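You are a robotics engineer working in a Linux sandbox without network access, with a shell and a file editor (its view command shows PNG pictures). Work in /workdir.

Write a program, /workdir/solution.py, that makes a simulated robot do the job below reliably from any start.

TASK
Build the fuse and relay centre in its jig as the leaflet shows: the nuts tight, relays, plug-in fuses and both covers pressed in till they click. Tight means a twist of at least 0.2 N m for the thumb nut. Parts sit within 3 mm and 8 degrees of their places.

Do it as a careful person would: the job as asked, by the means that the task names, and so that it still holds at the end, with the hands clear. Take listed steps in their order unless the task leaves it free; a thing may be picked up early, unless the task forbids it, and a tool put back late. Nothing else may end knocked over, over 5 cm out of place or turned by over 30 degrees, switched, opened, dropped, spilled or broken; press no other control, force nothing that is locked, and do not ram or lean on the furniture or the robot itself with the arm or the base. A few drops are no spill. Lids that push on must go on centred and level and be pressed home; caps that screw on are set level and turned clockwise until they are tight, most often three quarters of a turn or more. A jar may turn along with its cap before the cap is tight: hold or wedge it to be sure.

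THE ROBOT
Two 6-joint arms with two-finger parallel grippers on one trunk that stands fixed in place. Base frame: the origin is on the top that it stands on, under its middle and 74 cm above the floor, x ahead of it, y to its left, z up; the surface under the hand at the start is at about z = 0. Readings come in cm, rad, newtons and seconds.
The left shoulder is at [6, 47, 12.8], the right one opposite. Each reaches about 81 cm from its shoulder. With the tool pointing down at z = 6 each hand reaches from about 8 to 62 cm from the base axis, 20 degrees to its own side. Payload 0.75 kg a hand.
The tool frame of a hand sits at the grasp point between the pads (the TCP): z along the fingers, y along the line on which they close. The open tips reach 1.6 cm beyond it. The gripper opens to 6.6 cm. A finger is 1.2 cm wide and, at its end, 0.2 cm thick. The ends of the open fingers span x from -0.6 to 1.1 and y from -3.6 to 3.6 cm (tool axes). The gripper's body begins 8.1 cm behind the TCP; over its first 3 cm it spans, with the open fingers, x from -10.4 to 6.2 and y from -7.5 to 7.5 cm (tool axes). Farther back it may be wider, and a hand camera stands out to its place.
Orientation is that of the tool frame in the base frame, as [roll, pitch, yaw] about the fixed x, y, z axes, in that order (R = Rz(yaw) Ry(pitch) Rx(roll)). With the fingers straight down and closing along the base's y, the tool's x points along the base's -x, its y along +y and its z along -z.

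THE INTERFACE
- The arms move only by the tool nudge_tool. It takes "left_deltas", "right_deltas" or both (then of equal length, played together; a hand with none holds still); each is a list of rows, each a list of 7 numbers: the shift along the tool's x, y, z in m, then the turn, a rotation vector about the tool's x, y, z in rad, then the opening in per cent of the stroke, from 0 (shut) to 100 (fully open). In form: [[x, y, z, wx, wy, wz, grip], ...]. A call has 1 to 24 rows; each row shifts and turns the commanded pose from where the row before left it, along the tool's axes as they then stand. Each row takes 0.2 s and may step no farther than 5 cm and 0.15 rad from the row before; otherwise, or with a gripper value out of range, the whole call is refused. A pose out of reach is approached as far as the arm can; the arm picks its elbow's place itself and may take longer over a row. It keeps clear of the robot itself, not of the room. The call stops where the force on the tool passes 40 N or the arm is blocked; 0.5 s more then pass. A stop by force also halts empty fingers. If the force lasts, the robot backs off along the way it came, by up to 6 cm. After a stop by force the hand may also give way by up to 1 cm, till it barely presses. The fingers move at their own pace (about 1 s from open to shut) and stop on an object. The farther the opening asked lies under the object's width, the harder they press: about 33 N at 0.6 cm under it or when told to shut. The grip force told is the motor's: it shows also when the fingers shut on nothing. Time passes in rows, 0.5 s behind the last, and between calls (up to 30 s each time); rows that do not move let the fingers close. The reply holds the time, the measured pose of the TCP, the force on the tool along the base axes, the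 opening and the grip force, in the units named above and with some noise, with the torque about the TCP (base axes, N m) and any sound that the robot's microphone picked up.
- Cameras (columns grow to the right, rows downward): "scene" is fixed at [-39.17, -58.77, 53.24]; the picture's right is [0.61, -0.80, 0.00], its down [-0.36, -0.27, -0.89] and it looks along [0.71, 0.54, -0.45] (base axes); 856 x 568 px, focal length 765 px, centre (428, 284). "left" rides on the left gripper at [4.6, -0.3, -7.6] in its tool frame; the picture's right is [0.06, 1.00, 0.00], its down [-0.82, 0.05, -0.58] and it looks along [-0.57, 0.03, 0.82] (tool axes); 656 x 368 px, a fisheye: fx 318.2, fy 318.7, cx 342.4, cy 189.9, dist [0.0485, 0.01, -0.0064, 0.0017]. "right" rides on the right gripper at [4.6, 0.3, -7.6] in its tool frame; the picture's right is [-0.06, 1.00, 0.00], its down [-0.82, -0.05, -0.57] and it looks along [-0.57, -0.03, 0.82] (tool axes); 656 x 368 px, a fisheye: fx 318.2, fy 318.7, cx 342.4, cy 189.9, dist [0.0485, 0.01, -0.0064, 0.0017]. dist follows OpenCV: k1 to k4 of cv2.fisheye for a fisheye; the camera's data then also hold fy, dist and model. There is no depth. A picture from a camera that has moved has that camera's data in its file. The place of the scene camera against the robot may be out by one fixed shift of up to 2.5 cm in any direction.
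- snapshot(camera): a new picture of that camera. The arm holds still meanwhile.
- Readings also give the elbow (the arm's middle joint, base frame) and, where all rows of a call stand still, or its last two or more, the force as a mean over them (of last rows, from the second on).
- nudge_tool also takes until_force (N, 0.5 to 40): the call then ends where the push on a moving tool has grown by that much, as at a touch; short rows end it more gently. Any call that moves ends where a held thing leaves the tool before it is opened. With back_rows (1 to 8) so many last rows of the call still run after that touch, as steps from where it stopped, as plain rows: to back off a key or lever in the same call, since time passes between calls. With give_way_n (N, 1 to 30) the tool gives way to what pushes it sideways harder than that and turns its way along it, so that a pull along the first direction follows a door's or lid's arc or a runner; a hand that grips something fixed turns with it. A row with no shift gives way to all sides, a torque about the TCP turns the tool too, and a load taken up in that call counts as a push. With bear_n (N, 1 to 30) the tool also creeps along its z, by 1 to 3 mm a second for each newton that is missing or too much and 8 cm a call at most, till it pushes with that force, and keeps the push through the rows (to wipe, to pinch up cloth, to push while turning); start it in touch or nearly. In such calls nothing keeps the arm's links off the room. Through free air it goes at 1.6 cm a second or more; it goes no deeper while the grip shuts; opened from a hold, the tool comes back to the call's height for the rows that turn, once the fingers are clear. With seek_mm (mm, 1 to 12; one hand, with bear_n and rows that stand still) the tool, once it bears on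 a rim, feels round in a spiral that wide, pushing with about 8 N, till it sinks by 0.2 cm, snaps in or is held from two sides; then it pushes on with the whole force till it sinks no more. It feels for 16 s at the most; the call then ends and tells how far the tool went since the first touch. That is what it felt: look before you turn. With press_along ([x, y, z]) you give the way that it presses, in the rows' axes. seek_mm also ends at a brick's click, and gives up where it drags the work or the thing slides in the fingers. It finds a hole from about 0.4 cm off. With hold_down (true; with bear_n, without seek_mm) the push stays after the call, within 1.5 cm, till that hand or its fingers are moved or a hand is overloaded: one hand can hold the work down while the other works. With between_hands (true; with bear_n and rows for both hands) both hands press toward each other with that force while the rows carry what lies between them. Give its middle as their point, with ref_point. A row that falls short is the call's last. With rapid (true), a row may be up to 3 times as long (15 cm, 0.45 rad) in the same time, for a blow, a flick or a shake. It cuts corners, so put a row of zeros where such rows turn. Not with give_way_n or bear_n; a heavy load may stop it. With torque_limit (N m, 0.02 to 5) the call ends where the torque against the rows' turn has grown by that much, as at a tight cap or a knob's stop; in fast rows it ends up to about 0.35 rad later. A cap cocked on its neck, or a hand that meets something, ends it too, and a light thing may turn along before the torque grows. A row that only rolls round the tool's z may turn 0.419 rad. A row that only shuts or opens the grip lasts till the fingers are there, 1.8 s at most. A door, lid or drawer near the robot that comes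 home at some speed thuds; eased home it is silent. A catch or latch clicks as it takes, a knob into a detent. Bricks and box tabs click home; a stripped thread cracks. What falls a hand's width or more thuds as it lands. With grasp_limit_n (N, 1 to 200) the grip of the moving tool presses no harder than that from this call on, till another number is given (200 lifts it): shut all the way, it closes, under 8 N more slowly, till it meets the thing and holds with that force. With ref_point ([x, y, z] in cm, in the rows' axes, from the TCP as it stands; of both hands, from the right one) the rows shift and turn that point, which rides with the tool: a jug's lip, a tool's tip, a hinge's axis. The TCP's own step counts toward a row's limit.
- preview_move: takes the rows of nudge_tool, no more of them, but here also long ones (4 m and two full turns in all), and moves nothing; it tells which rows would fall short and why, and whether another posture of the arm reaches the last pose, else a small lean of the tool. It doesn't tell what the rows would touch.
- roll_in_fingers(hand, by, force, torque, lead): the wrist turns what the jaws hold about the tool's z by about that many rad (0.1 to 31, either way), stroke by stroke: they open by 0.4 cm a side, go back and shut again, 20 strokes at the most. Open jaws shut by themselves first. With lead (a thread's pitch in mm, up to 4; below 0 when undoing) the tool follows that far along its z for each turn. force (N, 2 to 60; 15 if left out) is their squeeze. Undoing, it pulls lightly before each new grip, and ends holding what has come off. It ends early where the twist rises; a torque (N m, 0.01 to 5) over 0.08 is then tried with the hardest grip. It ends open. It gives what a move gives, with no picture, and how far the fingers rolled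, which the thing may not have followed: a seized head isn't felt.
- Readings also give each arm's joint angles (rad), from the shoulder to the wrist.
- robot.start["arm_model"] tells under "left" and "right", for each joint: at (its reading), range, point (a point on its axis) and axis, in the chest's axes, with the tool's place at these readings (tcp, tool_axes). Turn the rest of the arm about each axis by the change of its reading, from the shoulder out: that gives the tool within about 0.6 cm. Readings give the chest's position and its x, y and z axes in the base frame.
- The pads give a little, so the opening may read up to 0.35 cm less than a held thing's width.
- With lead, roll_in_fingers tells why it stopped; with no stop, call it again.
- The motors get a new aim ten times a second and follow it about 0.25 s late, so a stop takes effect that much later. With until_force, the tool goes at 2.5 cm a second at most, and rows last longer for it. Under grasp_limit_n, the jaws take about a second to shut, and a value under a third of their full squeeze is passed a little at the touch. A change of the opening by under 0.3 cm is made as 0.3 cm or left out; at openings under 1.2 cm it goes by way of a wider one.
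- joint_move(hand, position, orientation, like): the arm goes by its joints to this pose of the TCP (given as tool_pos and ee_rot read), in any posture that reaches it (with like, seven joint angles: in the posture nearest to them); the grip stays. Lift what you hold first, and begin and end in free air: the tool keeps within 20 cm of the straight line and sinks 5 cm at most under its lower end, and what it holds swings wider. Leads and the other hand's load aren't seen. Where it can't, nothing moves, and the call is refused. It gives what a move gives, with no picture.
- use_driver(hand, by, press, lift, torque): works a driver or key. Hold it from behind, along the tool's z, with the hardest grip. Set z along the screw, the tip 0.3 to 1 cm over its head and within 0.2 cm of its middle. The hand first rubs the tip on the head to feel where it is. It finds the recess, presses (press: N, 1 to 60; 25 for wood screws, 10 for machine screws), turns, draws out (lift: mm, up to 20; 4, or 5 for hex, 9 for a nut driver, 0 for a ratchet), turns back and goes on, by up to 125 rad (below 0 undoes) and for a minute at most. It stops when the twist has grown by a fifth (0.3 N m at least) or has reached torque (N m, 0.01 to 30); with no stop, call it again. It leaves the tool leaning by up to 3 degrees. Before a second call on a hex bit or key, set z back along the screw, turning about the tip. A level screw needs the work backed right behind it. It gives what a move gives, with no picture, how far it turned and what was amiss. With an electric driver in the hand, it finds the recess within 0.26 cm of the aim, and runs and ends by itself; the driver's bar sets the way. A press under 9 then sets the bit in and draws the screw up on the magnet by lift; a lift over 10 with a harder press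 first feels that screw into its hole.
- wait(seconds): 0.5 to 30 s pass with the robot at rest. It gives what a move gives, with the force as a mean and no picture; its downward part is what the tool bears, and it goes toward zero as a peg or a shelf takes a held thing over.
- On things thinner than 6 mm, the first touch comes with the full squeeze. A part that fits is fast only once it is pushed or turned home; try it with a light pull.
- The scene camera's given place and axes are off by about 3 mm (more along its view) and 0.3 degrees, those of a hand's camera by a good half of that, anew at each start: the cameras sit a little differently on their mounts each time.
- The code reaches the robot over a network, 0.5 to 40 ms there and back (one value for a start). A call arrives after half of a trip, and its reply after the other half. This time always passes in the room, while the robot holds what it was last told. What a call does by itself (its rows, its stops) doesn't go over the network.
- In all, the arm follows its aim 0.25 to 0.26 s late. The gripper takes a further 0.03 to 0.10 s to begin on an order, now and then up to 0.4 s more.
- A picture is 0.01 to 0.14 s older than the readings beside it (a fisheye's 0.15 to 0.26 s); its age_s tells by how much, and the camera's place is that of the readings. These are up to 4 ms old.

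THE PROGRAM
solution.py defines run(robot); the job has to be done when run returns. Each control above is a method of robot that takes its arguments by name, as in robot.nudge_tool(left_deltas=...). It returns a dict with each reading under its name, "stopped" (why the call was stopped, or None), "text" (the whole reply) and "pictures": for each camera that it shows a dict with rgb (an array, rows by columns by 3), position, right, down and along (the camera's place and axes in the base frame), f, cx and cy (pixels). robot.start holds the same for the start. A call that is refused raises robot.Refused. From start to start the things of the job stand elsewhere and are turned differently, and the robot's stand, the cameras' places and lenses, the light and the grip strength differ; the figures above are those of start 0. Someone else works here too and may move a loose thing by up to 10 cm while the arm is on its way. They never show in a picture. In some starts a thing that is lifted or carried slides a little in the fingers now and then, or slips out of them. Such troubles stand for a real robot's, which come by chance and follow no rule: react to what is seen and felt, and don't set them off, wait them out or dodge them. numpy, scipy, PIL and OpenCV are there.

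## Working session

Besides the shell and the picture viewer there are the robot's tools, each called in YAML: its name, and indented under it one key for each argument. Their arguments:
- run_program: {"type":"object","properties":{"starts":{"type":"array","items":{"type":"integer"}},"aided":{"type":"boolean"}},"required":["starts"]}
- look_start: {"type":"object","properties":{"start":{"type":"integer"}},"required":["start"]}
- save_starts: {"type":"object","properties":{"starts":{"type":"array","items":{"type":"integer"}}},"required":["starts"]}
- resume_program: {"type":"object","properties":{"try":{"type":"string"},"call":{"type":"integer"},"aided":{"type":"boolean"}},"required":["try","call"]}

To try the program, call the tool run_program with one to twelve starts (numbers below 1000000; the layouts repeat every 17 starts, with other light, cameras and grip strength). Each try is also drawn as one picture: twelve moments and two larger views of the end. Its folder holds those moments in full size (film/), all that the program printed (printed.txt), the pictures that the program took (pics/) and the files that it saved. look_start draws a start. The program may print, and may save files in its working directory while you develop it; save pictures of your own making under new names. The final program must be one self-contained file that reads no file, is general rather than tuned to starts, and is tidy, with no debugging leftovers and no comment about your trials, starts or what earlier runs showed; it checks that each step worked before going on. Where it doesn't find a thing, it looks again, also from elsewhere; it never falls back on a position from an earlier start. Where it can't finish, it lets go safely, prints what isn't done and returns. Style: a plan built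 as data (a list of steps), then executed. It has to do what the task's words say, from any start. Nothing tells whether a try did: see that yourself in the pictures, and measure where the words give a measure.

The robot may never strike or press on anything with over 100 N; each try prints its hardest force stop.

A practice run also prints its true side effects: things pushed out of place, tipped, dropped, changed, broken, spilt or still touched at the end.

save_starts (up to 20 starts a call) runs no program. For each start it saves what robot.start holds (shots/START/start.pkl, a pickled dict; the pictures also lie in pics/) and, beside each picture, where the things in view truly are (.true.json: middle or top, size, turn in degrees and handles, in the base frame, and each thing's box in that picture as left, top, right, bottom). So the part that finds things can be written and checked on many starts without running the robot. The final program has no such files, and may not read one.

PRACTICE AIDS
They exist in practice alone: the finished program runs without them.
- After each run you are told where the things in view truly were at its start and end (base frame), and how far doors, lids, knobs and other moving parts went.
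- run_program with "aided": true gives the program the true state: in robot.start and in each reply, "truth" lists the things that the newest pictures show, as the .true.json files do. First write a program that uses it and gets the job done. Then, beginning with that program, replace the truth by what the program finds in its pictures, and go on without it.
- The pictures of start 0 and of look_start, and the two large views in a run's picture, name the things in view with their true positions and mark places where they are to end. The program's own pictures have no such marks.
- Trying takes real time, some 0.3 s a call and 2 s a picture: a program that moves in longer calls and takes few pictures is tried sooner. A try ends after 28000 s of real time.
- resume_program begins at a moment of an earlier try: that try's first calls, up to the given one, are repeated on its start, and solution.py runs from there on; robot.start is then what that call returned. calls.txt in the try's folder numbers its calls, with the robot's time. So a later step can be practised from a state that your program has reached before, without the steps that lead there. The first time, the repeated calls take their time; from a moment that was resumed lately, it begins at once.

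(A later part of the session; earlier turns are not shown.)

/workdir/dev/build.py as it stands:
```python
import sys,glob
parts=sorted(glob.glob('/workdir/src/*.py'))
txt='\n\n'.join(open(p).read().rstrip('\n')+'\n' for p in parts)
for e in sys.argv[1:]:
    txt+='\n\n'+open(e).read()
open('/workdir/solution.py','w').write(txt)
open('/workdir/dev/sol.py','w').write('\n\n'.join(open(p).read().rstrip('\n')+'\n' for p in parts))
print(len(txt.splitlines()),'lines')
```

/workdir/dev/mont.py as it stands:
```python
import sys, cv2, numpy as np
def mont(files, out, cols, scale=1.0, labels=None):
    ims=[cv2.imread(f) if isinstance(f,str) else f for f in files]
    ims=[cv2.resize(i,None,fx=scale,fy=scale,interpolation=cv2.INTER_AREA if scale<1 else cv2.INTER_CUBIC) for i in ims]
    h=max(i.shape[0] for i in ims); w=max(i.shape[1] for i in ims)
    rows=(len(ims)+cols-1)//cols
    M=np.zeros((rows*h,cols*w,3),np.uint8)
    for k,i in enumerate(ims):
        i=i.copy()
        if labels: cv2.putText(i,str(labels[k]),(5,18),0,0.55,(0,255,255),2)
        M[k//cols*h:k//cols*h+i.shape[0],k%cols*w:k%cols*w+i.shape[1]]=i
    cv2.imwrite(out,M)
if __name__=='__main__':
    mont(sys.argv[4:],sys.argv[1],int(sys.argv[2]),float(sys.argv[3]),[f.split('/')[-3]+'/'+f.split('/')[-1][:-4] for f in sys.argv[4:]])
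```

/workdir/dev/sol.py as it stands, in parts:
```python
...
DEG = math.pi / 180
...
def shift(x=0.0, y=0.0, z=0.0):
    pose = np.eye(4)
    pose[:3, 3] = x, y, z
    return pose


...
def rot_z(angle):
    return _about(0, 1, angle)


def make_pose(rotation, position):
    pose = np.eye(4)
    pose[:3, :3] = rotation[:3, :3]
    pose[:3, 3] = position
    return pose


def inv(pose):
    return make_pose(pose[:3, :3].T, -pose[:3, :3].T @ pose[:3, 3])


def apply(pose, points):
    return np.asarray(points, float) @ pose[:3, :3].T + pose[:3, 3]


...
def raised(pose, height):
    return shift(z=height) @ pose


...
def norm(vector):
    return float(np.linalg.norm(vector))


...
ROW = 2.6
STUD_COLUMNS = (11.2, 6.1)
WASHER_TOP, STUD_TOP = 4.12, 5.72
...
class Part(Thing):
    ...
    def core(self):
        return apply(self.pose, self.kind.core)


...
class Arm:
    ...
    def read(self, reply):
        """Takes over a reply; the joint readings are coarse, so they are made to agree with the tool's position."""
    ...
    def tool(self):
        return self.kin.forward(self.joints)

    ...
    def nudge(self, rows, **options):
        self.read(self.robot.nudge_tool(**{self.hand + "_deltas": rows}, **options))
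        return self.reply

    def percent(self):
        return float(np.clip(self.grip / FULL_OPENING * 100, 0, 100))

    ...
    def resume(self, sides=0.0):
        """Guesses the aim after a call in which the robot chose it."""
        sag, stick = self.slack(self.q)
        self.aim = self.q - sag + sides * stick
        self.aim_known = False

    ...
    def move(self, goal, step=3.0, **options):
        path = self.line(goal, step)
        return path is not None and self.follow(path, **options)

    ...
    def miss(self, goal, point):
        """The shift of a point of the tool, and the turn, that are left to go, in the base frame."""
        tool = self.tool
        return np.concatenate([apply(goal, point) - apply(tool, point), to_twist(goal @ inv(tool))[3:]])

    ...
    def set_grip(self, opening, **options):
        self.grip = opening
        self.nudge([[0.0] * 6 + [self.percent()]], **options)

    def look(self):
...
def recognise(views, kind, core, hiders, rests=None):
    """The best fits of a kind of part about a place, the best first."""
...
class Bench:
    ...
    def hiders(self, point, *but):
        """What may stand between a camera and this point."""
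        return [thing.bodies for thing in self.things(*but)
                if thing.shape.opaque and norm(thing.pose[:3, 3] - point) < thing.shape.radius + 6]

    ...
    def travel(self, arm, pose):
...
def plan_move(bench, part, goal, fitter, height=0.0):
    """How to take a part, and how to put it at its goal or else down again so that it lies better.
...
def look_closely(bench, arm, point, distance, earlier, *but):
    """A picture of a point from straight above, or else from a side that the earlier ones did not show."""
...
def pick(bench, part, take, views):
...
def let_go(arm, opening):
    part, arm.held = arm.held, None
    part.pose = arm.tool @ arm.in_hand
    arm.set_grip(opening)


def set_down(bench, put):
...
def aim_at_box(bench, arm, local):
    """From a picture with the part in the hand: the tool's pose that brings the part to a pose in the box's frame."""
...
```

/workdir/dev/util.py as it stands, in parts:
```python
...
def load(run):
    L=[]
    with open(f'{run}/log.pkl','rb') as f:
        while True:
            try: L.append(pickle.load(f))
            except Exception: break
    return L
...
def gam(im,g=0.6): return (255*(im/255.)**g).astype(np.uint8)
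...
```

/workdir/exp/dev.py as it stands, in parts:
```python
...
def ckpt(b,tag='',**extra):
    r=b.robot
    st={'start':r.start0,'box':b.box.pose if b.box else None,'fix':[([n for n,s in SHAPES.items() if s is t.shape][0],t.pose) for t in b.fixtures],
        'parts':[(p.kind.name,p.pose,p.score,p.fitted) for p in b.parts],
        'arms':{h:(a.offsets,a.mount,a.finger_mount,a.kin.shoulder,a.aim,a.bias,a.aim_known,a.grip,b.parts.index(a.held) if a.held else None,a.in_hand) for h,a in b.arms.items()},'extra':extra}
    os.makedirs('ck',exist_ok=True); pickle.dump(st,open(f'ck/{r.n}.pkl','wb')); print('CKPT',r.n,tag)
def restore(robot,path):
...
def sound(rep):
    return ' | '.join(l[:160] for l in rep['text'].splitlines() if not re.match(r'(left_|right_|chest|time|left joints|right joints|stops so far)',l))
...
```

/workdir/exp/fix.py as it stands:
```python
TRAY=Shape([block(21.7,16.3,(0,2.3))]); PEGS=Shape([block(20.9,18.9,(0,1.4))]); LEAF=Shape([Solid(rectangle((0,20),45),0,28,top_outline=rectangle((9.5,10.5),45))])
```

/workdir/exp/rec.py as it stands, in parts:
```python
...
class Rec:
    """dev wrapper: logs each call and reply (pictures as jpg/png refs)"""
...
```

```bash
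cd /workdir; ls runs/017_start0/im; cat > dev/show.py <<'E'
import sys; sys.path.insert(0,'/workdir/dev')
from util import *
import glob
run=glob.glob(f'/workdir/runs/{sys.argv[1]}*')[0]; cols=int(sys.argv[2]); sc=float(sys.argv[3])
fs=[glob.glob(f'{run}/im/{int(n):04d}_*.png')[0] for n in sys.argv[4:]]
mont([gam(cv2.imread(f),0.7)[::-1,::-1].copy() for f in fs],'/workdir/tmp/m.png',cols,sc,[f[-14:-4] for f in fs])
E
python3 dev/show.py 017 2 1.0 70 75 80 86
```

```text
0000_right.png
0056_left.png
0059_left.png
0062_left.png
0070_left.png
0075_left.png
0080_left.png
0086_left.png
```

View /workdir/tmp/m.png

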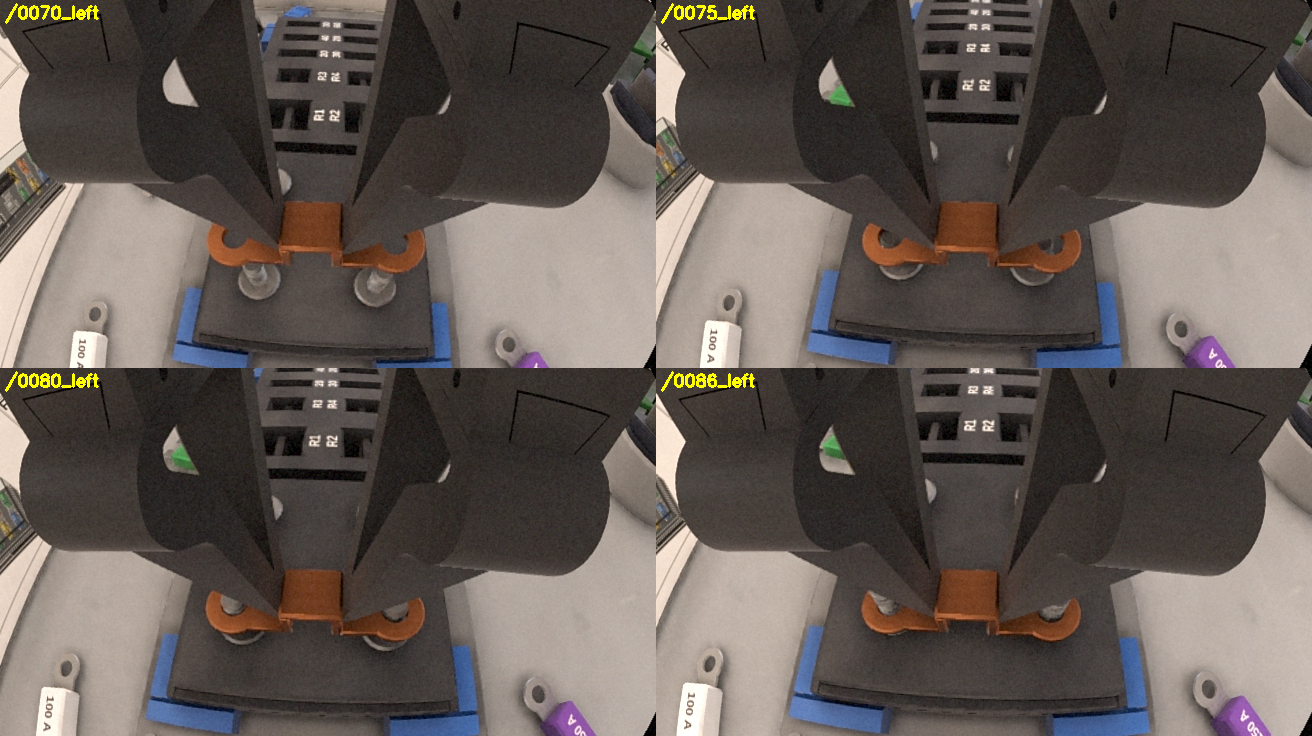

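```bash
cd /workdir; sed -n '50,56p;84,90p' runs/017_start0/calls.txt | cut -c1-150
cat > exp/common.py <<'E'
def tr(arm,P,r=3.5):
    return [(t['centre'],t['yaw'],t['tilt']) for t in arm.reply.get('truth',[]) if 'centre' in t and norm(np.array(t['centre'])-P)<r]
def inspect(b,arm,part):
    views=[]
    for _ in range(2): views.append(look_closely(b,arm,part.core,15+2*part.shape.radius-5,views,part))
    fits=recognise(views,part.kind,part.core,b.hiders(part.core,part))
    part.pose,part.score=fits[0].pose,fits[0].score
    print('  inspect',part.kind.name,[round(f.score,2) for f in fits],part.core.round(2),'z axis',part.pose[:3,2].round(2))
    return views
def fetch(b,part,local,arm,height=0.0):
    for _ in range(3):
        views=inspect(b,arm,part)
        take,put,final=plan_move(b,part,b.box.pose@local,arm,height)
        print('  plan',final,take.arm.hand,'tilts %.0f %.0f'%(math.acos(-take.tool[2,2])/DEG,math.acos(-put.tool[2,2])/DEG),take.grip.cost,take.opening)
        pick(b,part,take,views)
        if final: return put
        set_down(b,put)
E
cat > exp/skill3.py <<'E'
def on_studs(b,arm,part,local,entry,low):
    put=fetch(b,part,local,arm,0.3)
    local=inv(b.box.pose)@raised(put.tool,-0.3)@inv(put.grip.pose); P=(b.box.pose@local)[:3,3]
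    b.travel(arm,raised(put.tool,entry+2.2))
    T=aim_at_box(b,arm,local); pt=apply(arm.in_hand,(0,0,low))
    def s(tag): print(tag,b.robot.n,arm.miss(T,pt).round(2),arm.force,arm.opening,tr(arm,P+[0,0,1],2.4),sound(arm.reply))
    for h in (1.6,0.9,0.4):
        arm.move(raised(T,entry+h))
    s('down')
    T2=aim_at_box(b,arm,local); T=T2; ckpt(b,'entry',local=local)
    for h in (0.1,-.2,-.5):
        arm.move(raised(T,entry+h),free=False); s('in %.1f'%h)
    return put,T,s
def run(robot):
    robot=Rec(robot,True); b,ex=restore(robot,'/workdir/runs/017_start0/ck/75.pkl'); robot.n=87; arm=b.arms['left']
    arm.resume(); T=arm.tool; part=arm.held; let_go(arm,2.4); part.fitted=True; arm.move(raised(T,4))
    for part,row in ((b.parts[1],ROW),(b.parts[2],-ROW)):
        entry=STUD_TOP-WASHER_TOP-0.24
        put,T,s=on_studs(b,arm,part,shift(row,8.65,WASHER_TOP+0.24+0.55)@rot_z(90*DEG),entry,-.55)
        if arm.miss(T,(0,0,0))[2]<-entry+0.25:
            arm.nudge([[0.]*6+[arm.percent()]]*12,bear_n=6,seek_mm=3); s('seek'); arm.resume()
        else:
            for h in (0.5,0.0,-0.3):
                arm.move(raised(T,h),free=False); s('on %.1f'%h)
        arm.look()
        T=arm.tool; let_go(arm,put.opening); part.fitted=True; s('open'); arm.move(raised(T,4)); s('up'); arm.look()
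    ckpt(b,'strips')
    part=b.parts[13]; local=shift(ROW,STUD_COLUMNS[0],STUD_TOP+1.05)
    put,T,s=on_studs(b,arm,part,local,0.0,-1.05)
    arm.look(); ckpt(b,'nut on')
    arm.read(robot.roll_in_fingers(hand='left',by=12,force=15,torque=0.3,lead=1.25)); s('roll')
    arm.look()
E
python3 dev/build.py exp/rec.py exp/fix.py exp/dev.py exp/common.py exp/skill3.py
```

```text
50 83.1 s wait
51 83.1 s snapshot
52 84.2 s wait
53 87.9 s nudge_tool
54 90.1 s nudge_tool
55 91.1 s wait
56 91.1 s snapshot
84 116.8 s nudge_tool
85 117.8 s wait
86 117.8 s snapshot
1528 lines
```

resume_program:
  try: "017_start0"
  call: 86
  aided: true

```text
start 0: the program ran to its end; ended at 279 s after 104 calls; force stops 0; side effects: fc nut0 is still touched; picture: runs/018_start0/film.png
truly, at the start (base frame, cm): copper busbar middle [37.4, 42.6, 2.0], turned -53.0 degrees; strip fuse middle [18.1, 18.9, 0.7], turned -57.0 degrees; strip fuse middle [43.0, 19.3, 0.7], turned 100.0 degrees; power relay middle [40.2, -13.2, 1.5], turned 21.0 degrees; power relay middle [17.6, -14.7, 1.3], turned -61.0 degrees; micro relay middle [20.9, -5.7, 0.8], turned -111.0 degrees; micro relay middle [9.3, -3.5, 0.8], turned 91.0 degrees; plug-in fuse middle [44.0, -12.0, 0.5], turned 33.0 degrees; plug-in fuse middle [42.6, 6.3, 0.5], turned 58.0 degrees; plug-in fuse middle [40.8, 0.0, 0.5], turned -20.0 degrees; plug-in fuse middle [15.9, -5.3, 0.5], turned -105.0 degrees; plug-in fuse middle [4.8, -21.7, 0.5], turned -119.0 degrees; plug-in fuse middle [35.1, -18.1, 0.5], turned -27.0 degrees; thumb nut middle [41.4, 31.9, 1.9], turned 162.0 degrees; thumb nut middle [33.9, 48.7, 1.1], turned -123.0 degrees; thumb nut middle [9.7, 25.7, 1.1], turned -129.0 degrees
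truly, at the end (base frame, cm): copper busbar middle [30.5, 14.2, 4.7], turned -91.0 degrees; strip fuse middle [33.2, 11.7, 4.6], turned -90.0 degrees; strip fuse middle [28.0, 11.6, 4.6], turned -90.0 degrees; power relay middle [40.2, -13.2, 1.5], turned 21.0 degrees; power relay middle [17.6, -14.7, 1.3], turned -61.0 degrees; micro relay middle [20.9, -5.7, 0.8], turned -111.0 degrees; micro relay middle [9.3, -3.5, 0.8], turned 91.0 degrees; plug-in fuse middle [44.0, -12.0, 0.5], turned 33.0 degrees; plug-in fuse middle [42.6, 6.3, 0.5], turned 58.0 degrees; plug-in fuse middle [40.8, 0.0, 0.5], turned -20.0 degrees; plug-in fuse middle [15.9, -5.3, 0.5], turned -105.0 degrees; plug-in fuse middle [4.8, -21.7, 0.5], turned -119.0 degrees; plug-in fuse middle [35.1, -18.1, 0.5], turned -27.0 degrees; thumb nut middle [33.1, 14.2, 6.2], turned -2.0 degrees; thumb nut middle [33.9, 48.7, 1.1], turned -123.0 degrees; thumb nut middle [9.7, 25.7, 1.1], turned -129.0 degrees
 [ 2.  -1.   2.6]
   shut 1.57 1.62 [ 0.05 -0.07  0.17  0.   -0.   -0.  ]
   in hand 0.71 seen 90 [ 0.013  0.067 -0.031 -0.001 -0.023 -0.   ]
   box 0.76 seen 271 [-0.03 -0.09  0.04] [ 0.002 -0.001 -0.   ]
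down 145 [ 0.09 -0.2  -1.79 -0.01 -0.01  0.  ] [-0.5  1.6  7. ] 1.57 [([27.8, 11.8, 6.4], -90.0, 5)] 
   in hand 0.65 seen 90 [ 0.002  0.001  0.005 -0.    -0.006  0.002]
   box 0.63 seen 159 [-0.04 -0.08 -0.  ] [-0.004 -0.007  0.001]
CKPT 147 entry
in 0.1 148 [-0.04  0.07 -1.28  0.   -0.    0.  ] [ 0.8 -1.7  2.3] 1.57 [([27.9, 11.6, 5.9], -90.0, 3)] 
in -0.2 149 [-0.01  0.05 -1.02  0.    0.   -0.  ] [ 3.3 -4.8 -1. ] 1.57 [([27.9, 11.6, 5.6], -90.0, 3)] 
in -0.5 150 [ 0.06  0.19 -0.72  0.    0.    0.  ] [-0.4 -0.7  2.7] 1.57 [([27.8, 11.5, 5.3], -90.0, 3)] 
on 0.5 151 [-0.02  0.15 -0.39  0.    0.    0.01] [ 0.3 -2.3  2.3] 1.57 [([27.9, 11.5, 5.0], -90.0, 3)] 
on 0.0 152 [-0.01  0.17 -0.17  0.   -0.   -0.  ] [-0.5 -0.2 12.5] 1.57 [([27.8, 11.5, 4.8], -90.0, 3)] 
on -0.3 153 [ 0.01  0.17  0.    0.01 -0.    0.  ] [ 0.6 -4.2 15.5] 1.57 [([27.9, 11.5, 4.6], -90.0, 0)] 
open 156 [-0.09  0.14  0.49  0.    0.   -0.  ] [ 0.6 -2.1  2.1] 2.17 [([27.9, 11.5, 4.6], -90.0, 0)] 
up 157 [ 0.11  0.33 -4.    0.01 -0.01 -0.  ] [-0.3  0.3 -2.9] 2.17 [([27.9, 11.5, 4.6], -90.0, 0)] 
CKPT 159 strips
  inspect thumb nut [0.72, 0.44, 0.42, 0.41, 0.39, 0.39, 0.32] [41.84 32.22  2.27] z axis [ 0.01 -0.01  1.  ]
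  plan True left tilts 1 0 0.0 4.2
   last look 0.82 (was 0.72) seen 61 [-0.01 -0.04  0.1 ]
   at grip [-0.01 -0.07  0.07 -0.   -0.   -0.01] [-1.5  0.7  1.4]
   shut 2.46 2.6 [ 0.   -0.07  0.12 -0.   -0.   -0.  ]
   in hand 0.75 seen 44 [-0.066  0.066 -0.028  0.001  0.013 -0.   ]
   box 0.70 seen 184 [-0.07  0.06  0.13] [ 0.009 -0.     0.   ]
down 180 [-0.11  0.02 -0.38 -0.    0.    0.  ] [ 1.6 -0.8  3. ] 2.46 [([33.1, 14.2, 7.3], 157.0, 1)] 
   in hand 0.77 seen 44 [ 0.004  0.01  -0.015  0.001  0.01  -0.   ]
   box 0.69 seen 143 [-0.04  0.06  0.08] [0.011 0.003 0.002]
CKPT 182 entry
in 0.1 183 [ 0.09  0.11 -0.15  0.   -0.   -0.  ] [ 4.8 -6.2 -0.2] 2.46 [([33.0, 14.2, 7.0], 158.0, 1)] 
in -0.2 184 [-0.01  0.08  0.24  0.   -0.    0.01] [ 0.6 -1.8  2.4] 2.46 [([33.1, 14.2, 6.6], 157.0, 1)] 
in -0.5 185 [-0.06  0.03  0.59 -0.    0.   -0.  ] [ 0.9 -1.2  9. ] 2.46 [([33.1, 14.2, 6.2], 158.0, 0)] 
CKPT 187 nut on
roll 188 [-0.33  0.24 -0.35 -0.   -0.01 -0.41] [ 0.6 -0.2  1.9] 0.0 [([33.1, 14.2, 6.2], -2.0, 0)] fingers rolled: 2.81 | strokes: 3 | stopped: the grip shut on nothing
```

```bash
cd /workdir; cat runs/018_start0/printed.txt | head -32; ls runs/018_start0/im | tr '\n' ' '; tail -4 runs/018_start0/calls.txt;  python3 dev/show.py 018 2 1.0 159 182 187 190
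```

```text
  inspect 150 A strip fuse [0.5, 0.4, 0.35, 0.33, 0.27, 0.16, 0.16] [18.74 18.87  0.53] z axis [ 0.03 -0.15  0.99]
  plan True left tilts 8 0 0.0 3.22
   last look 0.47 (was 0.50) seen 103 [0.02 0.02 0.01]
   at grip [-0.06 -0.02 -0.    0.    0.   -0.  ] [ 0.3 -0.9 10.7]
   shut 1.6 1.62 [ 0.23  0.12  0.03  0.01 -0.01 -0.  ]
   in hand 0.48 seen 79 [-0.051  0.05  -0.111  0.     0.029  0.003]
   box 0.74 seen 289 [ 0.09 -0.01 -0.08] [-0.001 -0.002 -0.002]
down 110 [-0.3  -0.04 -1.89  0.    0.   -0.  ] [-4.5  6.3  1.1] 1.6 [([33.5, 11.8, 6.7], -90.0, 8)] 
   in hand 0.53 seen 78 [ 0.003  0.02  -0.023 -0.    -0.009 -0.003]
   box 0.75 seen 260 [ 0.11  0.04 -0.08] [-0.002 -0.    -0.002]
CKPT 112 entry
in 0.1 113 [-0.01 -0.09 -1.59 -0.    0.01 -0.  ] [ 5.  -6.5 11.1] 1.59 [([33.2, 11.9, 6.4], -90.0, 7)] 
in -0.2 114 [-0.   -0.09 -1.59 -0.    0.01 -0.  ] [ 1.3  0.  11.4] 1.59 [([33.2, 11.9, 6.4], -90.0, 7)] 
in -0.5 115 [-0.01 -0.07 -1.52 -0.    0.01 -0.  ] [-0.5  0.9 15.2] 1.59 [([33.2, 11.8, 6.4], -89.0, 5)] 
seek 116 [0.2  0.31 0.22 0.03 0.01 0.  ] [ 1.9 -3.2  4.7] 1.57 [([33.0, 11.5, 4.7], -90.0, 1)] the left tool went since the first touch: [-0.21, -0.34, -1.73] | stopped in row 12 (left hand): it sank and bears again, or is held from two sides; the commanded pose is now the measured one
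open 119 [0.24 0.27 0.21 0.03 0.01 0.  ] [-1.5  2.1 -0.9] 2.17 [([33.0, 11.5, 4.6], -90.0, 0)] 
up 120 [ 0.22 -0.02 -3.66  0.03  0.    0.  ] [-2.  -0.6 -3.9] 2.17 [([33.0, 11.5, 4.6], -90.0, 0)] 
  inspect 100 A strip fuse [0.51, 0.39, 0.37, 0.36, 0.28, 0.22, 0.15] [43.58 19.53  0.94] z axis [ 0.01 -0.05  1.  ]
  plan True left tilts 12 15 0.0 3.22
   last look 0.66 (was 0.51) seen 110 [-0.06  0.03  0.1 ]
   at grip [ 0.05 -0.09  0.07  0.   -0.    0.  ] [ 2.  -1.   2.6]
   shut 1.57 1.62 [ 0.05 -0.07  0.17  0.   -0.   -0.  ]
   in hand 0.71 seen 90 [ 0.013  0.067 -0.031 -0.001 -0.023 -0.   ]
   box 0.76 seen 271 [-0.03 -0.09  0.04] [ 0.002 -0.001 -0.   ]
down 145 [ 0.09 -0.2  -1.79 -0.01 -0.01  0.  ] [-0.5  1.6  7. ] 1.57 [([27.8, 11.8, 6.4], -90.0, 5)] 
   in hand 0.65 seen 90 [ 0.002  0.001  0.005 -0.    -0.006  0.002]
   box 0.63 seen 159 [-0.04 -0.08 -0.  ] [-0.004 -0.007  0.001]
CKPT 147 entry
in 0.1 148 [-0.04  0.07 -1.28  0.   -0.    0.  ] [ 0.8 -1.7  2.3] 1.57 [([27.9, 11.6, 5.9], -90.0, 3)] 
in -0.2 149 [-0.01  0.05 -1.02  0.    0.   -0.  ] [ 3.3 -4.8 -1. ] 1.57 [([27.9, 11.6, 5.6], -90.0, 3)] 
in -0.5 150 [ 0.06  0.19 -0.72  0.    0.    0.  ] [-0.4 -0.7  2.7] 1.57 [([27.8, 11.5, 5.3], -90.0, 3)] 
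on 0.5 151 [-0.02  0.15 -0.39  0.    0.    0.01] [ 0.3 -2.3  2.3] 1.57 [([27.9, 11.5, 5.0], -90.0, 3)] 
0000_left.png 0093_left.png 0096_left.png 0099_left.png 0107_left.png 0112_left.png 0118_left.png 0122_left.png 0126_left.png 0129_left.png 0133_left.png 0142_left.png 0147_left.png 0155_left.png 0159_left.png 0162_left.png 0165_left.png 0168_left.png 0177_left.png 0182_left.png 0187_left.png 0190_left.png 187 228.1 s snapshot
188 278.2 s roll_in_fingers
189 279.2 s wait
190 279.2 s snapshot
```

View /workdir/tmp/m.png

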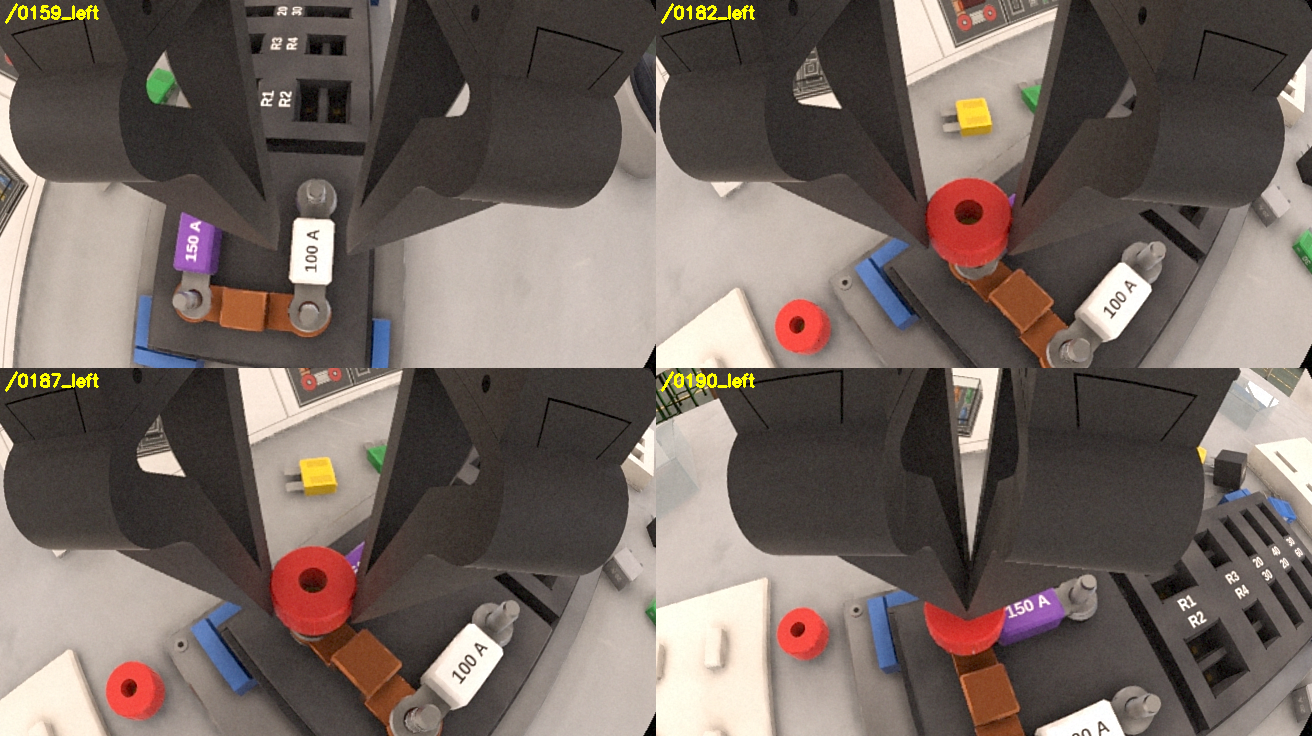

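```bash
cd /workdir; cat > exp/skill4.py <<'E'
def run(robot):
    robot=Rec(robot,True); b,ex=restore(robot,'/workdir/runs/018_start0/ck/187.pkl'); arm=b.arms['left']
    P=apply(b.box.pose,(ROW,STUD_COLUMNS[0],6)); T=arm.tool
    def s(tag): print(tag,b.robot.n,(arm.tool-T)[:3,3].round(2),'q5 %.2f'%arm.q[5],arm.force,arm.reply['left_ft_torque'][2],arm.opening,tr(arm,P,1.8),sound(arm.reply))
    def roll(angle,step=0.4,**o):
        n=int(abs(angle)/step)+1
        arm.nudge([[0,0,0,0,0,angle/n,arm.percent()]]*n,**o)
    s('start'); print(arm.kin.limits)
    for k in range(10):
        arm.set_grip(3.5); roll(-2.3-arm.q[5]); 
        if k: arm.nudge([[0,0,0.0009,0,0,0,arm.percent()]])
        s('back')
        arm.set_grip(1.6); roll(4.6,torque_limit=0.3); s('turn')
        if arm.reply['stopped']: break
    ckpt(b,'tight')
    arm.look()
    for k in range(4):
        roll(0.1,0.05); s('more')
E
python3 dev/build.py exp/rec.py exp/fix.py exp/dev.py exp/common.py exp/skill4.py
```

```text
1514 lines
```

resume_program:
  try: "018_start0"
  call: 187
  aided: true

```text
start 0: the program ran to its end; ended at 311 s after 56 calls; force stops 1, the hardest at 51 N; side effects: fc strip1 is still touched; picture: runs/019_start0/film.png
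truly, at the start (base frame, cm): copper busbar middle [37.4, 42.6, 2.0], turned -53.0 degrees; strip fuse middle [18.1, 18.9, 0.7], turned -57.0 degrees; strip fuse middle [43.0, 19.3, 0.7], turned 100.0 degrees; power relay middle [40.2, -13.2, 1.5], turned 21.0 degrees; power relay middle [17.6, -14.7, 1.3], turned -61.0 degrees; micro relay middle [20.9, -5.7, 0.8], turned -111.0 degrees; micro relay middle [9.3, -3.5, 0.8], turned 91.0 degrees; plug-in fuse middle [44.0, -12.0, 0.5], turned 33.0 degrees; plug-in fuse middle [42.6, 6.3, 0.5], turned 58.0 degrees; plug-in fuse middle [40.8, 0.0, 0.5], turned -20.0 degrees; plug-in fuse middle [15.9, -5.3, 0.5], turned -105.0 degrees; plug-in fuse middle [4.8, -21.7, 0.5], turned -119.0 degrees; plug-in fuse middle [35.1, -18.1, 0.5], turned -27.0 degrees; thumb nut middle [41.4, 31.9, 1.9], turned 162.0 degrees; thumb nut middle [33.9, 48.7, 1.1], turned -123.0 degrees; thumb nut middle [9.7, 25.7, 1.1], turned -129.0 degrees
truly, at the end (base frame, cm): copper busbar middle [30.4, 14.1, 4.7], turned -90.0 degrees; strip fuse middle [33.0, 11.6, 4.6], turned -90.0 degrees; strip fuse middle [27.8, 11.6, 4.6], turned -90.0 degrees; power relay middle [40.2, -13.2, 1.5], turned 21.0 degrees; power relay middle [17.6, -14.7, 1.3], turned -61.0 degrees; micro relay middle [20.9, -5.7, 0.8], turned -111.0 degrees; micro relay middle [9.3, -3.5, 0.8], turned 91.0 degrees; plug-in fuse middle [44.0, -12.0, 0.5], turned 33.0 degrees; plug-in fuse middle [42.6, 6.3, 0.5], turned 58.0 degrees; plug-in fuse middle [40.8, 0.0, 0.5], turned -20.0 degrees; plug-in fuse middle [15.9, -5.3, 0.5], turned -105.0 degrees; plug-in fuse middle [4.8, -21.7, 0.5], turned -119.0 degrees; plug-in fuse middle [35.1, -18.1, 0.5], turned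 -27.0 degrees; thumb nut middle [33.1, 14.1, 5.8], turned -76.0 degrees; thumb nut middle [33.9, 48.7, 1.1], turned -123.0 degrees; thumb nut middle [9.7, 25.7, 1.1], turned -129.0 degrees
q5 -2.29 [ 1.4 -2.   1.6] 0.02 3.48 [([33.1, 14.2, 6.1], -7.0, 0)] 
turn 202 [-0.26 -0.   -0.73] q5 2.29 [ 0.7 -3.4  1. ] 0.01 2.48 [([33.0, 14.2, 6.0], 91.0, 0)] 
back 205 [-0.12  0.21 -0.76] q5 -2.29 [ 1.9 -2.2  1.5] -0.04 3.48 [([33.0, 14.2, 6.0], 91.0, 0)] 
turn 207 [-0.17 -0.04 -0.82] q5 2.29 [-2.3  0.3  0.5] 0.0 2.46 [([33.1, 14.2, 5.9], -171.0, 0)] 
back 210 [-0.21  0.17 -0.9 ] q5 -2.30 [ 2.6 -2.8  6. ] -0.02 3.46 [([33.1, 14.2, 5.9], -171.0, 0)] 
turn 212 [-0.22 -0.02 -0.93] q5 2.28 [-1.1 -0.3  0.2] 0.03 2.44 [([33.0, 14.2, 5.9], -72.0, 1)] 
back 215 [-0.46  1.91 -0.75] q5 -0.05 [0.3 0.9 1.4] 0.03 3.54 [([33.1, 14.1, 5.8], -73.0, 0)] 
turn 217 [ 0.68  2.85 -0.65] q5 3.05 [9.  6.2 7.7] 0.24 1.45 [([33.0, 14.1, 5.8], -9.0, 0)] left hand out of reach, approached as far as the arm can: row 9 (row 9: joint 6 at its end (1 is at the shoulder); short by 0.3 cm and 0.332 rad)
back 220 [-2.85 -0.28 -0.71] q5 -1.84 [ 1.2 -2.5  2.1] -0.07 3.49 [([33.1, 14.2, 5.8], -76.0, 0)] 
turn 222 [-2.76 -0.26 -0.82] q5 2.74 [0.1 0.1 0.9] 0.06 1.6 [([33.2, 14.1, 5.8], -48.0, 0)] 
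back 225 [-3.32 -0.68 -0.75] q5 1.22 [-1.6  2.   0. ] -0.08 3.51 [([33.1, 14.2, 5.8], -68.0, 0)] 
turn 227 [-3.33 -0.73 -0.74] q5 3.05 [ 1.9 -1.7  0.8] 0.03 1.6 [([33.1, 14.2, 5.8], -70.0, 0)] left hand out of reach, approached as far as the arm can: row 5 (row 5: joint 6 at its end (1 is at the shoulder); short by 0.1 cm and 0.07 rad)
back 230 [-3.31 -0.74 -0.7 ] q5 1.20 [-0.3  1.4  1.3] -0.06 3.49 [([33.1, 14.1, 5.8], -74.0, 0)] 
turn 232 [-3.41 -0.89 -0.71] q5 3.06 [ 0.7 -1.8  1.3] 0.08 1.6 [([33.1, 14.1, 5.8], -75.0, 0)] left hand out of reach, approached as far as the arm can: row 6 (row 6: joint 6 at its end (1 is at the shoulder); short by 0.1 cm and 0.384 rad)
back 235 [-3.27 -0.8  -0.68] q5 1.16 [-1.5  1.5 -0.9] -0.11 3.48 [([33.1, 14.1, 5.8], -74.0, 0)] 
turn 237 [-3.25 -0.91 -0.66] q5 3.06 [ 1.2 -0.9  1.9] 0.04 1.57 [([33.1, 14.1, 5.8], -76.0, 0)] left hand out of reach, approached as far as the arm can: row 6 (row 6: joint 6 at its end (1 is at the shoulder); short by 0.1 cm and 0.384 rad)
CKPT 237 tight
more 240 [-3.62 -1.09 -0.73] q5 3.06 [ 2.1 -3.7  1.7] 0.05 1.57 [([33.1, 14.1, 5.8], -76.0, 0)] 
more 241 [-3.95 -1.23 -0.81] q5 3.06 [ 1.7 -3.4  1.3] 0.0 1.57 [([33.1, 14.1, 5.8], -76.0, 0)] 
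more 242 [-4.29 -1.37 -0.96] q5 3.06 [ 2.  -2.9  3. ] 0.05 1.57 [([33.1, 14.1, 5.8], -76.0, 0)] 
more 243 [-4.32 -1.4  -0.97] q5 3.06 [ 5.  -3.6  7.4] 0.16 1.54 [([33.1, 14.1, 5.8], -76.0, 0)]
```

```bash
cd /workdir; cat runs/019_start0/printed.txt | head -14; python3 - <<'E'
import sys; sys.path.insert(0,'dev')
from util import *
for n,name,kw,rep,dt in load('runs/019_start0'):
    if 212<=n<=216: print(n,name,str(kw)[:200],rep.get('stopped'),rep.get('left_joint angles'),rep.get('left_tool_pos'),rep.get('left_ft_force'))
E
python3 dev/show.py 019 1 1.0 239
```

```text
start 188 [0. 0. 0.] q5 -0.09 [ 1.  -2.7 11.2] 0.03 2.46 [([33.1, 14.2, 6.2], 157.0, 0)] 
[[-3.054  3.054]
 [-1.815  1.222]
 [ 0.035  3.107]
 [-3.054  3.054]
 [-1.833  2.199]
 [-3.054  3.054]]
back 190 [-0.11  0.16 -0.41] q5 -2.29 [ 0.5 -0.5  1.4] -0.04 3.46 [([33.1, 14.2, 6.2], 157.0, 0)] 
turn 192 [-0.24 -0.   -0.5 ] q5 2.29 [ 2.3 -3.6  0.7] 0.1 2.44 [([33.0, 14.2, 6.2], -103.0, 0)] 
back 195 [-0.19  0.25 -0.54] q5 -2.29 [ 1.3 -0.5  1.7] -0.01 3.45 [([33.0, 14.2, 6.2], -104.0, 0)] 
turn 197 [-0.25  0.01 -0.61] q5 2.29 [ 1.4 -3.   4. ] 0.04 2.48 [([33.1, 14.2, 6.1], -7.0, 0)] 
back 200 [-0.09  0.22 -0.67] q5 -2.29 [ 1.4 -2.   1.6] 0.02 3.48 [([33.1, 14.2, 6.1], -7.0, 0)] 
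turn 202 [-0.26 -0.   -0.73] q5 2.29 [ 0.7 -3.4  1. ] 0.01 2.48 [([33.0, 14.2, 6.0], 91.0, 0)] 
back 205 [-0.12  0.21 -0.76] q5 -2.29 [ 1.9 -2.2  1.5] -0.04 3.48 [([33.0, 14.2, 6.0], 91.0, 0)] 
212 nudge_tool {'left_deltas': [[0, 0, 0, 0, 0, 0.3833333333333333, 24.242424242424246], [0, 0, 0, 0, 0, 0.3833333333333333, 24.242424242424246], [0, 0, 0, 0, 0, 0.3833333333333333, 24.242424242424246], [0, 0, 0, 0, None [0.908, 0.328, 0.0, 1.67, -0.072, 1.147, -2.281] [33.17, 14.25, 6.9] [-1.1, -0.3, 0.2]
213 nudge_tool {'left_deltas': [[0.0, 0.0, 0.0, 0.0, 0.0, 0.0, 53.03030303030303]]} None [0.908, 0.328, 0.0, 1.672, -0.079, 1.15, -2.295] [33.24, 14.39, 6.9] [-0.8, 1.2, -0.8]
214 nudge_tool {'left_deltas': [[0, 0, 0, 0, 0, np.float64(-0.3829166666666666), 53.03030303030303], [0, 0, 0, 0, 0, np.float64(-0.3829166666666666), 53.03030303030303], [0, 0, 0, 0, 0, np.float64(-0.382916666666666 stopped in row 8 (left hand): the force on the tool passed its limit at 51 N (the readings are from after the stop); the commanded pose is now the measured one [0.888, 0.312, 0.0, 1.689, -0.086, 1.203, 0.108] [33.04, 16.23, 7.11] [0.8, 0.8, 0.5]
215 nudge_tool {'left_deltas': [[0, 0, 0.0009, 0, 0, 0, 53.03030303030303]]} None [0.892, 0.312, 0.0, 1.689, -0.089, 1.203, 0.051] [33.01, 16.21, 7.11] [0.3, 0.9, 1.4]
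216 nudge_tool {'left_deltas': [[0.0, 0.0, 0.0, 0.0, 0.0, 0.0, 24.242424242424246]]} None [0.897, 0.312, 0.0, 1.689, -0.087, 1.203, 0.044] [32.8, 16.03, 7.11] [-1.0, 0.1, 1.0]
```

View /workdir/tmp/m.png

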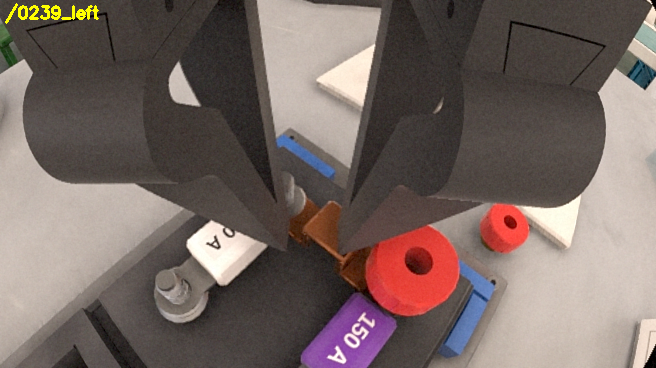

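```bash
cd /workdir; cat > exp/skill4.py <<'E'
def run(robot):
    robot=Rec(robot,True); b,ex=restore(robot,'/workdir/runs/018_start0/ck/187.pkl'); arm=b.arms['left']
    P=apply(b.box.pose,(ROW,STUD_COLUMNS[0],6)); T=arm.tool
    print('tool',T[:3,3],'nut',(T@arm.in_hand)[:3,3],'P',P)
    def s(tag): print(tag,b.robot.n,(arm.tool-T)[:3,3].round(2),'q5 %.2f'%arm.q[5],arm.force,arm.reply['left_ft_torque'][2],arm.opening,tr(arm,P,1.8),sound(arm.reply))
    def roll(angle,step=0.4,**o):
        n=int(abs(angle)/step)+1
        arm.nudge([[0,0,0,0,0,angle/n,arm.percent()]]*n,**o); arm.aim=arm.aim+[0,0,0,0,0,angle]
    arm.set_grip(3.5); arm.move(raised(T,0.5)); s('up')
    z=0
    for k in range(12):
        roll(-2.3-arm.q[5])
        G=make_pose(T@rot_z(arm.q[5]-(-0.09)),T[:3,3]+[0,0,z]); arm.move(G,free=False); z-=0.09
        s('back')
        arm.set_grip(1.6); roll(4.6,torque_limit=0.3); s('turn')
        if arm.reply['stopped']: break
        arm.set_grip(3.5)
    ckpt(b,'tight')
    for k in range(12):
        roll(0.06,0.05); s('more')
E
python3 dev/build.py exp/rec.py exp/fix.py exp/dev.py exp/common.py exp/skill4.py
```

```text
1516 lines
```

resume_program:
  try: "018_start0"
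  call: 187
  aided: true

```text
start 0: the program ran to its end; ended at 316 s after 59 calls; force stops 0; side effects: fc nut0 is still touched; picture: runs/020_start0/film.png
truly, at the start (base frame, cm): copper busbar middle [37.4, 42.6, 2.0], turned -53.0 degrees; strip fuse middle [18.1, 18.9, 0.7], turned -57.0 degrees; strip fuse middle [43.0, 19.3, 0.7], turned 100.0 degrees; power relay middle [40.2, -13.2, 1.5], turned 21.0 degrees; power relay middle [17.6, -14.7, 1.3], turned -61.0 degrees; micro relay middle [20.9, -5.7, 0.8], turned -111.0 degrees; micro relay middle [9.3, -3.5, 0.8], turned 91.0 degrees; plug-in fuse middle [44.0, -12.0, 0.5], turned 33.0 degrees; plug-in fuse middle [42.6, 6.3, 0.5], turned 58.0 degrees; plug-in fuse middle [40.8, 0.0, 0.5], turned -20.0 degrees; plug-in fuse middle [15.9, -5.3, 0.5], turned -105.0 degrees; plug-in fuse middle [4.8, -21.7, 0.5], turned -119.0 degrees; plug-in fuse middle [35.1, -18.1, 0.5], turned -27.0 degrees; thumb nut middle [41.4, 31.9, 1.9], turned 162.0 degrees; thumb nut middle [33.9, 48.7, 1.1], turned -123.0 degrees; thumb nut middle [9.7, 25.7, 1.1], turned -129.0 degrees
truly, at the end (base frame, cm): copper busbar middle [30.5, 14.1, 4.7], turned -91.0 degrees; strip fuse middle [33.0, 11.5, 4.6], turned -90.0 degrees; strip fuse middle [27.9, 11.5, 4.6], turned -89.0 degrees; power relay middle [40.2, -13.2, 1.5], turned 21.0 degrees; power relay middle [17.6, -14.7, 1.3], turned -61.0 degrees; micro relay middle [20.9, -5.7, 0.8], turned -111.0 degrees; micro relay middle [9.3, -3.5, 0.8], turned 91.0 degrees; plug-in fuse middle [44.0, -12.0, 0.5], turned 33.0 degrees; plug-in fuse middle [42.6, 6.3, 0.5], turned 58.0 degrees; plug-in fuse middle [40.8, 0.0, 0.5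], turned -20.0 degrees; plug-in fuse middle [15.9, -5.3, 0.5], turned -105.0 degrees; plug-in fuse middle [4.8, -21.7, 0.5], turned -119.0 degrees; plug-in fuse middle [35.1, -18.1, 0.5], turned -27.0 degrees; thumb nut middle [33.1, 14.1, 5.5], turned 138.0 degrees; thumb nut middle [33.9, 48.7, 1.1], turned -123.0 degrees; thumb nut middle [9.7, 25.7, 1.1], turned -129.0 degrees
.29 [-2.   0.5  5.8] 0.08 2.49 [([33.2, 14.2, 6.0], 89.0, 0)] 
back 207 [-0.05 -0.04 -0.1 ] q5 -2.29 [ 1.  -0.1 -2.8] 0.01 3.49 [([33.2, 14.2, 6.0], 162.0, 0)] 
turn 209 [ 0.08 -0.08 -0.02] q5 2.30 [0.6 0.2 0.2] 0.0 2.44 [([33.1, 14.1, 6.0], -101.0, 1)] 
back 212 [ 0.15 -0.11  0.05] q5 -2.30 [-1.5  0.7  0.2] 0.01 3.45 [([33.1, 14.1, 5.9], -102.0, 0)] 
turn 214 [ 0.03 -0.07 -0.13] q5 2.29 [-3.1  3.7  0.5] 0.03 2.48 [([33.2, 14.1, 5.8], -5.0, 0)] 
back 217 [ 0.02  0.01 -0.59] q5 -2.30 [ 1.1 -1.9  3.4] 0.0 3.48 [([33.2, 14.1, 5.8], -5.0, 0)] 
turn 219 [-0.14 -0.02 -0.82] q5 2.29 [0.6 0.2 3.2] 0.01 2.48 [([33.1, 14.2, 5.7], 93.0, 0)] 
back 222 [-0.11  0.02 -0.71] q5 -2.30 [-4.3  5.4 -1.4] -0.01 3.48 [([33.1, 14.2, 5.7], 92.0, 0)] 
turn 224 [-0.02 -0.06 -0.69] q5 2.29 [ 0.  -0.8  0.4] 0.06 2.44 [([33.1, 14.2, 5.7], -169.0, 0)] 
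back 227 [-0.19  0.18 -0.67] q5 -2.30 [ 6.  -5.  -0.8] 0.0 3.45 [([33.1, 14.2, 5.6], -170.0, 0)] 
turn 229 [-0.36  0.   -0.47] q5 2.29 [ 5.3 -7.2  1. ] 0.02 2.44 [([32.9, 14.2, 5.8], -70.0, 2)] 
back 232 [ 0.05 -0.09 -0.79] q5 -2.29 [-4.   5.2 -0.4] 0.04 3.45 [([33.0, 14.2, 5.5], -52.0, 0)] 
turn 234 [ 0.1  -0.12 -0.84] q5 0.89 [-0.7  1.1 -0.2] -0.21 2.44 [([33.2, 14.1, 5.5], 154.0, 0)] stopped in row 10 (left hand): the torque grew by the amount asked; the commanded pose is now the measured one
CKPT 234 tight
more 235 [ 0.1  -0.12 -0.84] q5 0.91 [0.4 0.7 0.4] 0.25 2.44 [([33.2, 14.1, 5.5], 154.0, 0)] 
more 236 [ 0.1  -0.11 -0.83] q5 0.97 [ 2.3 -1.9  2.4] 0.23 2.44 [([33.2, 14.1, 5.5], 151.0, 0)] 
more 237 [ 0.09 -0.1  -0.84] q5 1.02 [ 1.2 -3.1  3. ] 0.34 2.44 [([33.2, 14.1, 5.5], 149.0, 0)] 
more 238 [ 0.1  -0.09 -0.85] q5 1.07 [0.3 0.3 1.1] 0.35 2.44 [([33.2, 14.1, 5.5], 146.0, 0)] 
more 239 [ 0.1  -0.07 -0.86] q5 1.13 [-0.5  0.   1.1] 0.41 2.44 [([33.2, 14.1, 5.5], 144.0, 0)] 
more 240 [ 0.11 -0.06 -0.85] q5 1.19 [ 1.6 -2.6  1.8] 0.48 2.46 [([33.2, 14.1, 5.5], 142.0, 0)] 
more 241 [ 0.13 -0.03 -0.82] q5 1.25 [-0.9  0.1  1.6] 0.46 2.46 [([33.2, 14.1, 5.5], 141.0, 0)] 
more 242 [ 0.16 -0.   -0.83] q5 1.31 [0.3 0.6 2.9] 0.46 2.48 [([33.2, 14.1, 5.5], 139.0, 0)] 
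more 243 [ 0.19  0.06 -0.84] q5 1.38 [ 3.8 -2.   3.5] 0.41 2.48 [([33.2, 14.1, 5.5], 139.0, 0)] 
more 244 [ 0.26  0.11 -0.84] q5 1.45 [1.8 0.9 0.4] 0.23 2.46 [([33.2, 14.1, 5.5], 138.0, 0)] 
more 245 [ 0.3   0.14 -0.84] q5 1.51 [2.  0.9 0.7] 0.26 2.43 [([33.1, 14.1, 5.5], 138.0, 0)] 
more 246 [ 0.33  0.12 -0.83] q5 1.56 [ 3.  -0.4  0.2] 0.35 2.43 [([33.1, 14.1, 5.5], 138.0, 0)]
```

```bash
cd /workdir; head -14 runs/020_start0/printed.txt
```

```text
tool [33.632 14.359  7.889] nut [33.779 14.337  6.305] P [33.777 14.342  6.   ]
up 190 [-0.14 -0.11  0.45] q5 -0.10 [-0.1  0.9 -2.8] -0.02 3.46 [([33.1, 14.2, 6.2], 157.0, 0)] 
back 192 [ 0.13 -0.04  0.06] q5 -2.29 [ 1.4 -0.7  3.1] 0.04 3.46 [([33.1, 14.2, 6.2], 157.0, 0)] 
turn 194 [ 0.05  0.   -0.21] q5 2.29 [ 1.1 -2.6  7.6] 0.07 2.44 [([33.1, 14.2, 6.2], -105.0, 0)] 
back 197 [-0.   -0.06 -0.  ] q5 -2.29 [-0.1  1.3 -4.1] -0.02 3.55 [([33.1, 14.2, 6.2], -106.0, 0)] 
turn 199 [ 0.01 -0.04  0.17] q5 2.30 [ 2.6 -3.8  0.1] 0.03 2.46 [([33.0, 14.2, 6.2], -9.0, 1)] 
back 202 [-0.14  0.3  -0.  ] q5 -2.29 [ 0.3 -0.3  2. ] 0.05 3.46 [([33.0, 14.2, 6.1], -12.0, 0)] 
turn 204 [-0.31 -0.01 -0.17] q5 2.29 [-2.   0.5  5.8] 0.08 2.49 [([33.2, 14.2, 6.0], 89.0, 0)] 
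back 207 [-0.05 -0.04 -0.1 ] q5 -2.29 [ 1.  -0.1 -2.8] 0.01 3.49 [([33.2, 14.2, 6.0], 162.0, 0)] 
turn 209 [ 0.08 -0.08 -0.02] q5 2.30 [0.6 0.2 0.2] 0.0 2.44 [([33.1, 14.1, 6.0], -101.0, 1)] 
back 212 [ 0.15 -0.11  0.05] q5 -2.30 [-1.5  0.7  0.2] 0.01 3.45 [([33.1, 14.1, 5.9], -102.0, 0)] 
turn 214 [ 0.03 -0.07 -0.13] q5 2.29 [-3.1  3.7  0.5] 0.03 2.48 [([33.2, 14.1, 5.8], -5.0, 0)] 
back 217 [ 0.02  0.01 -0.59] q5 -2.30 [ 1.1 -1.9  3.4] 0.0 3.48 [([33.2, 14.1, 5.8], -5.0, 0)] 
turn 219 [-0.14 -0.02 -0.82] q5 2.29 [0.6 0.2 3.2] 0.01 2.48 [([33.1, 14.2, 5.7], 93.0, 0)] 
```

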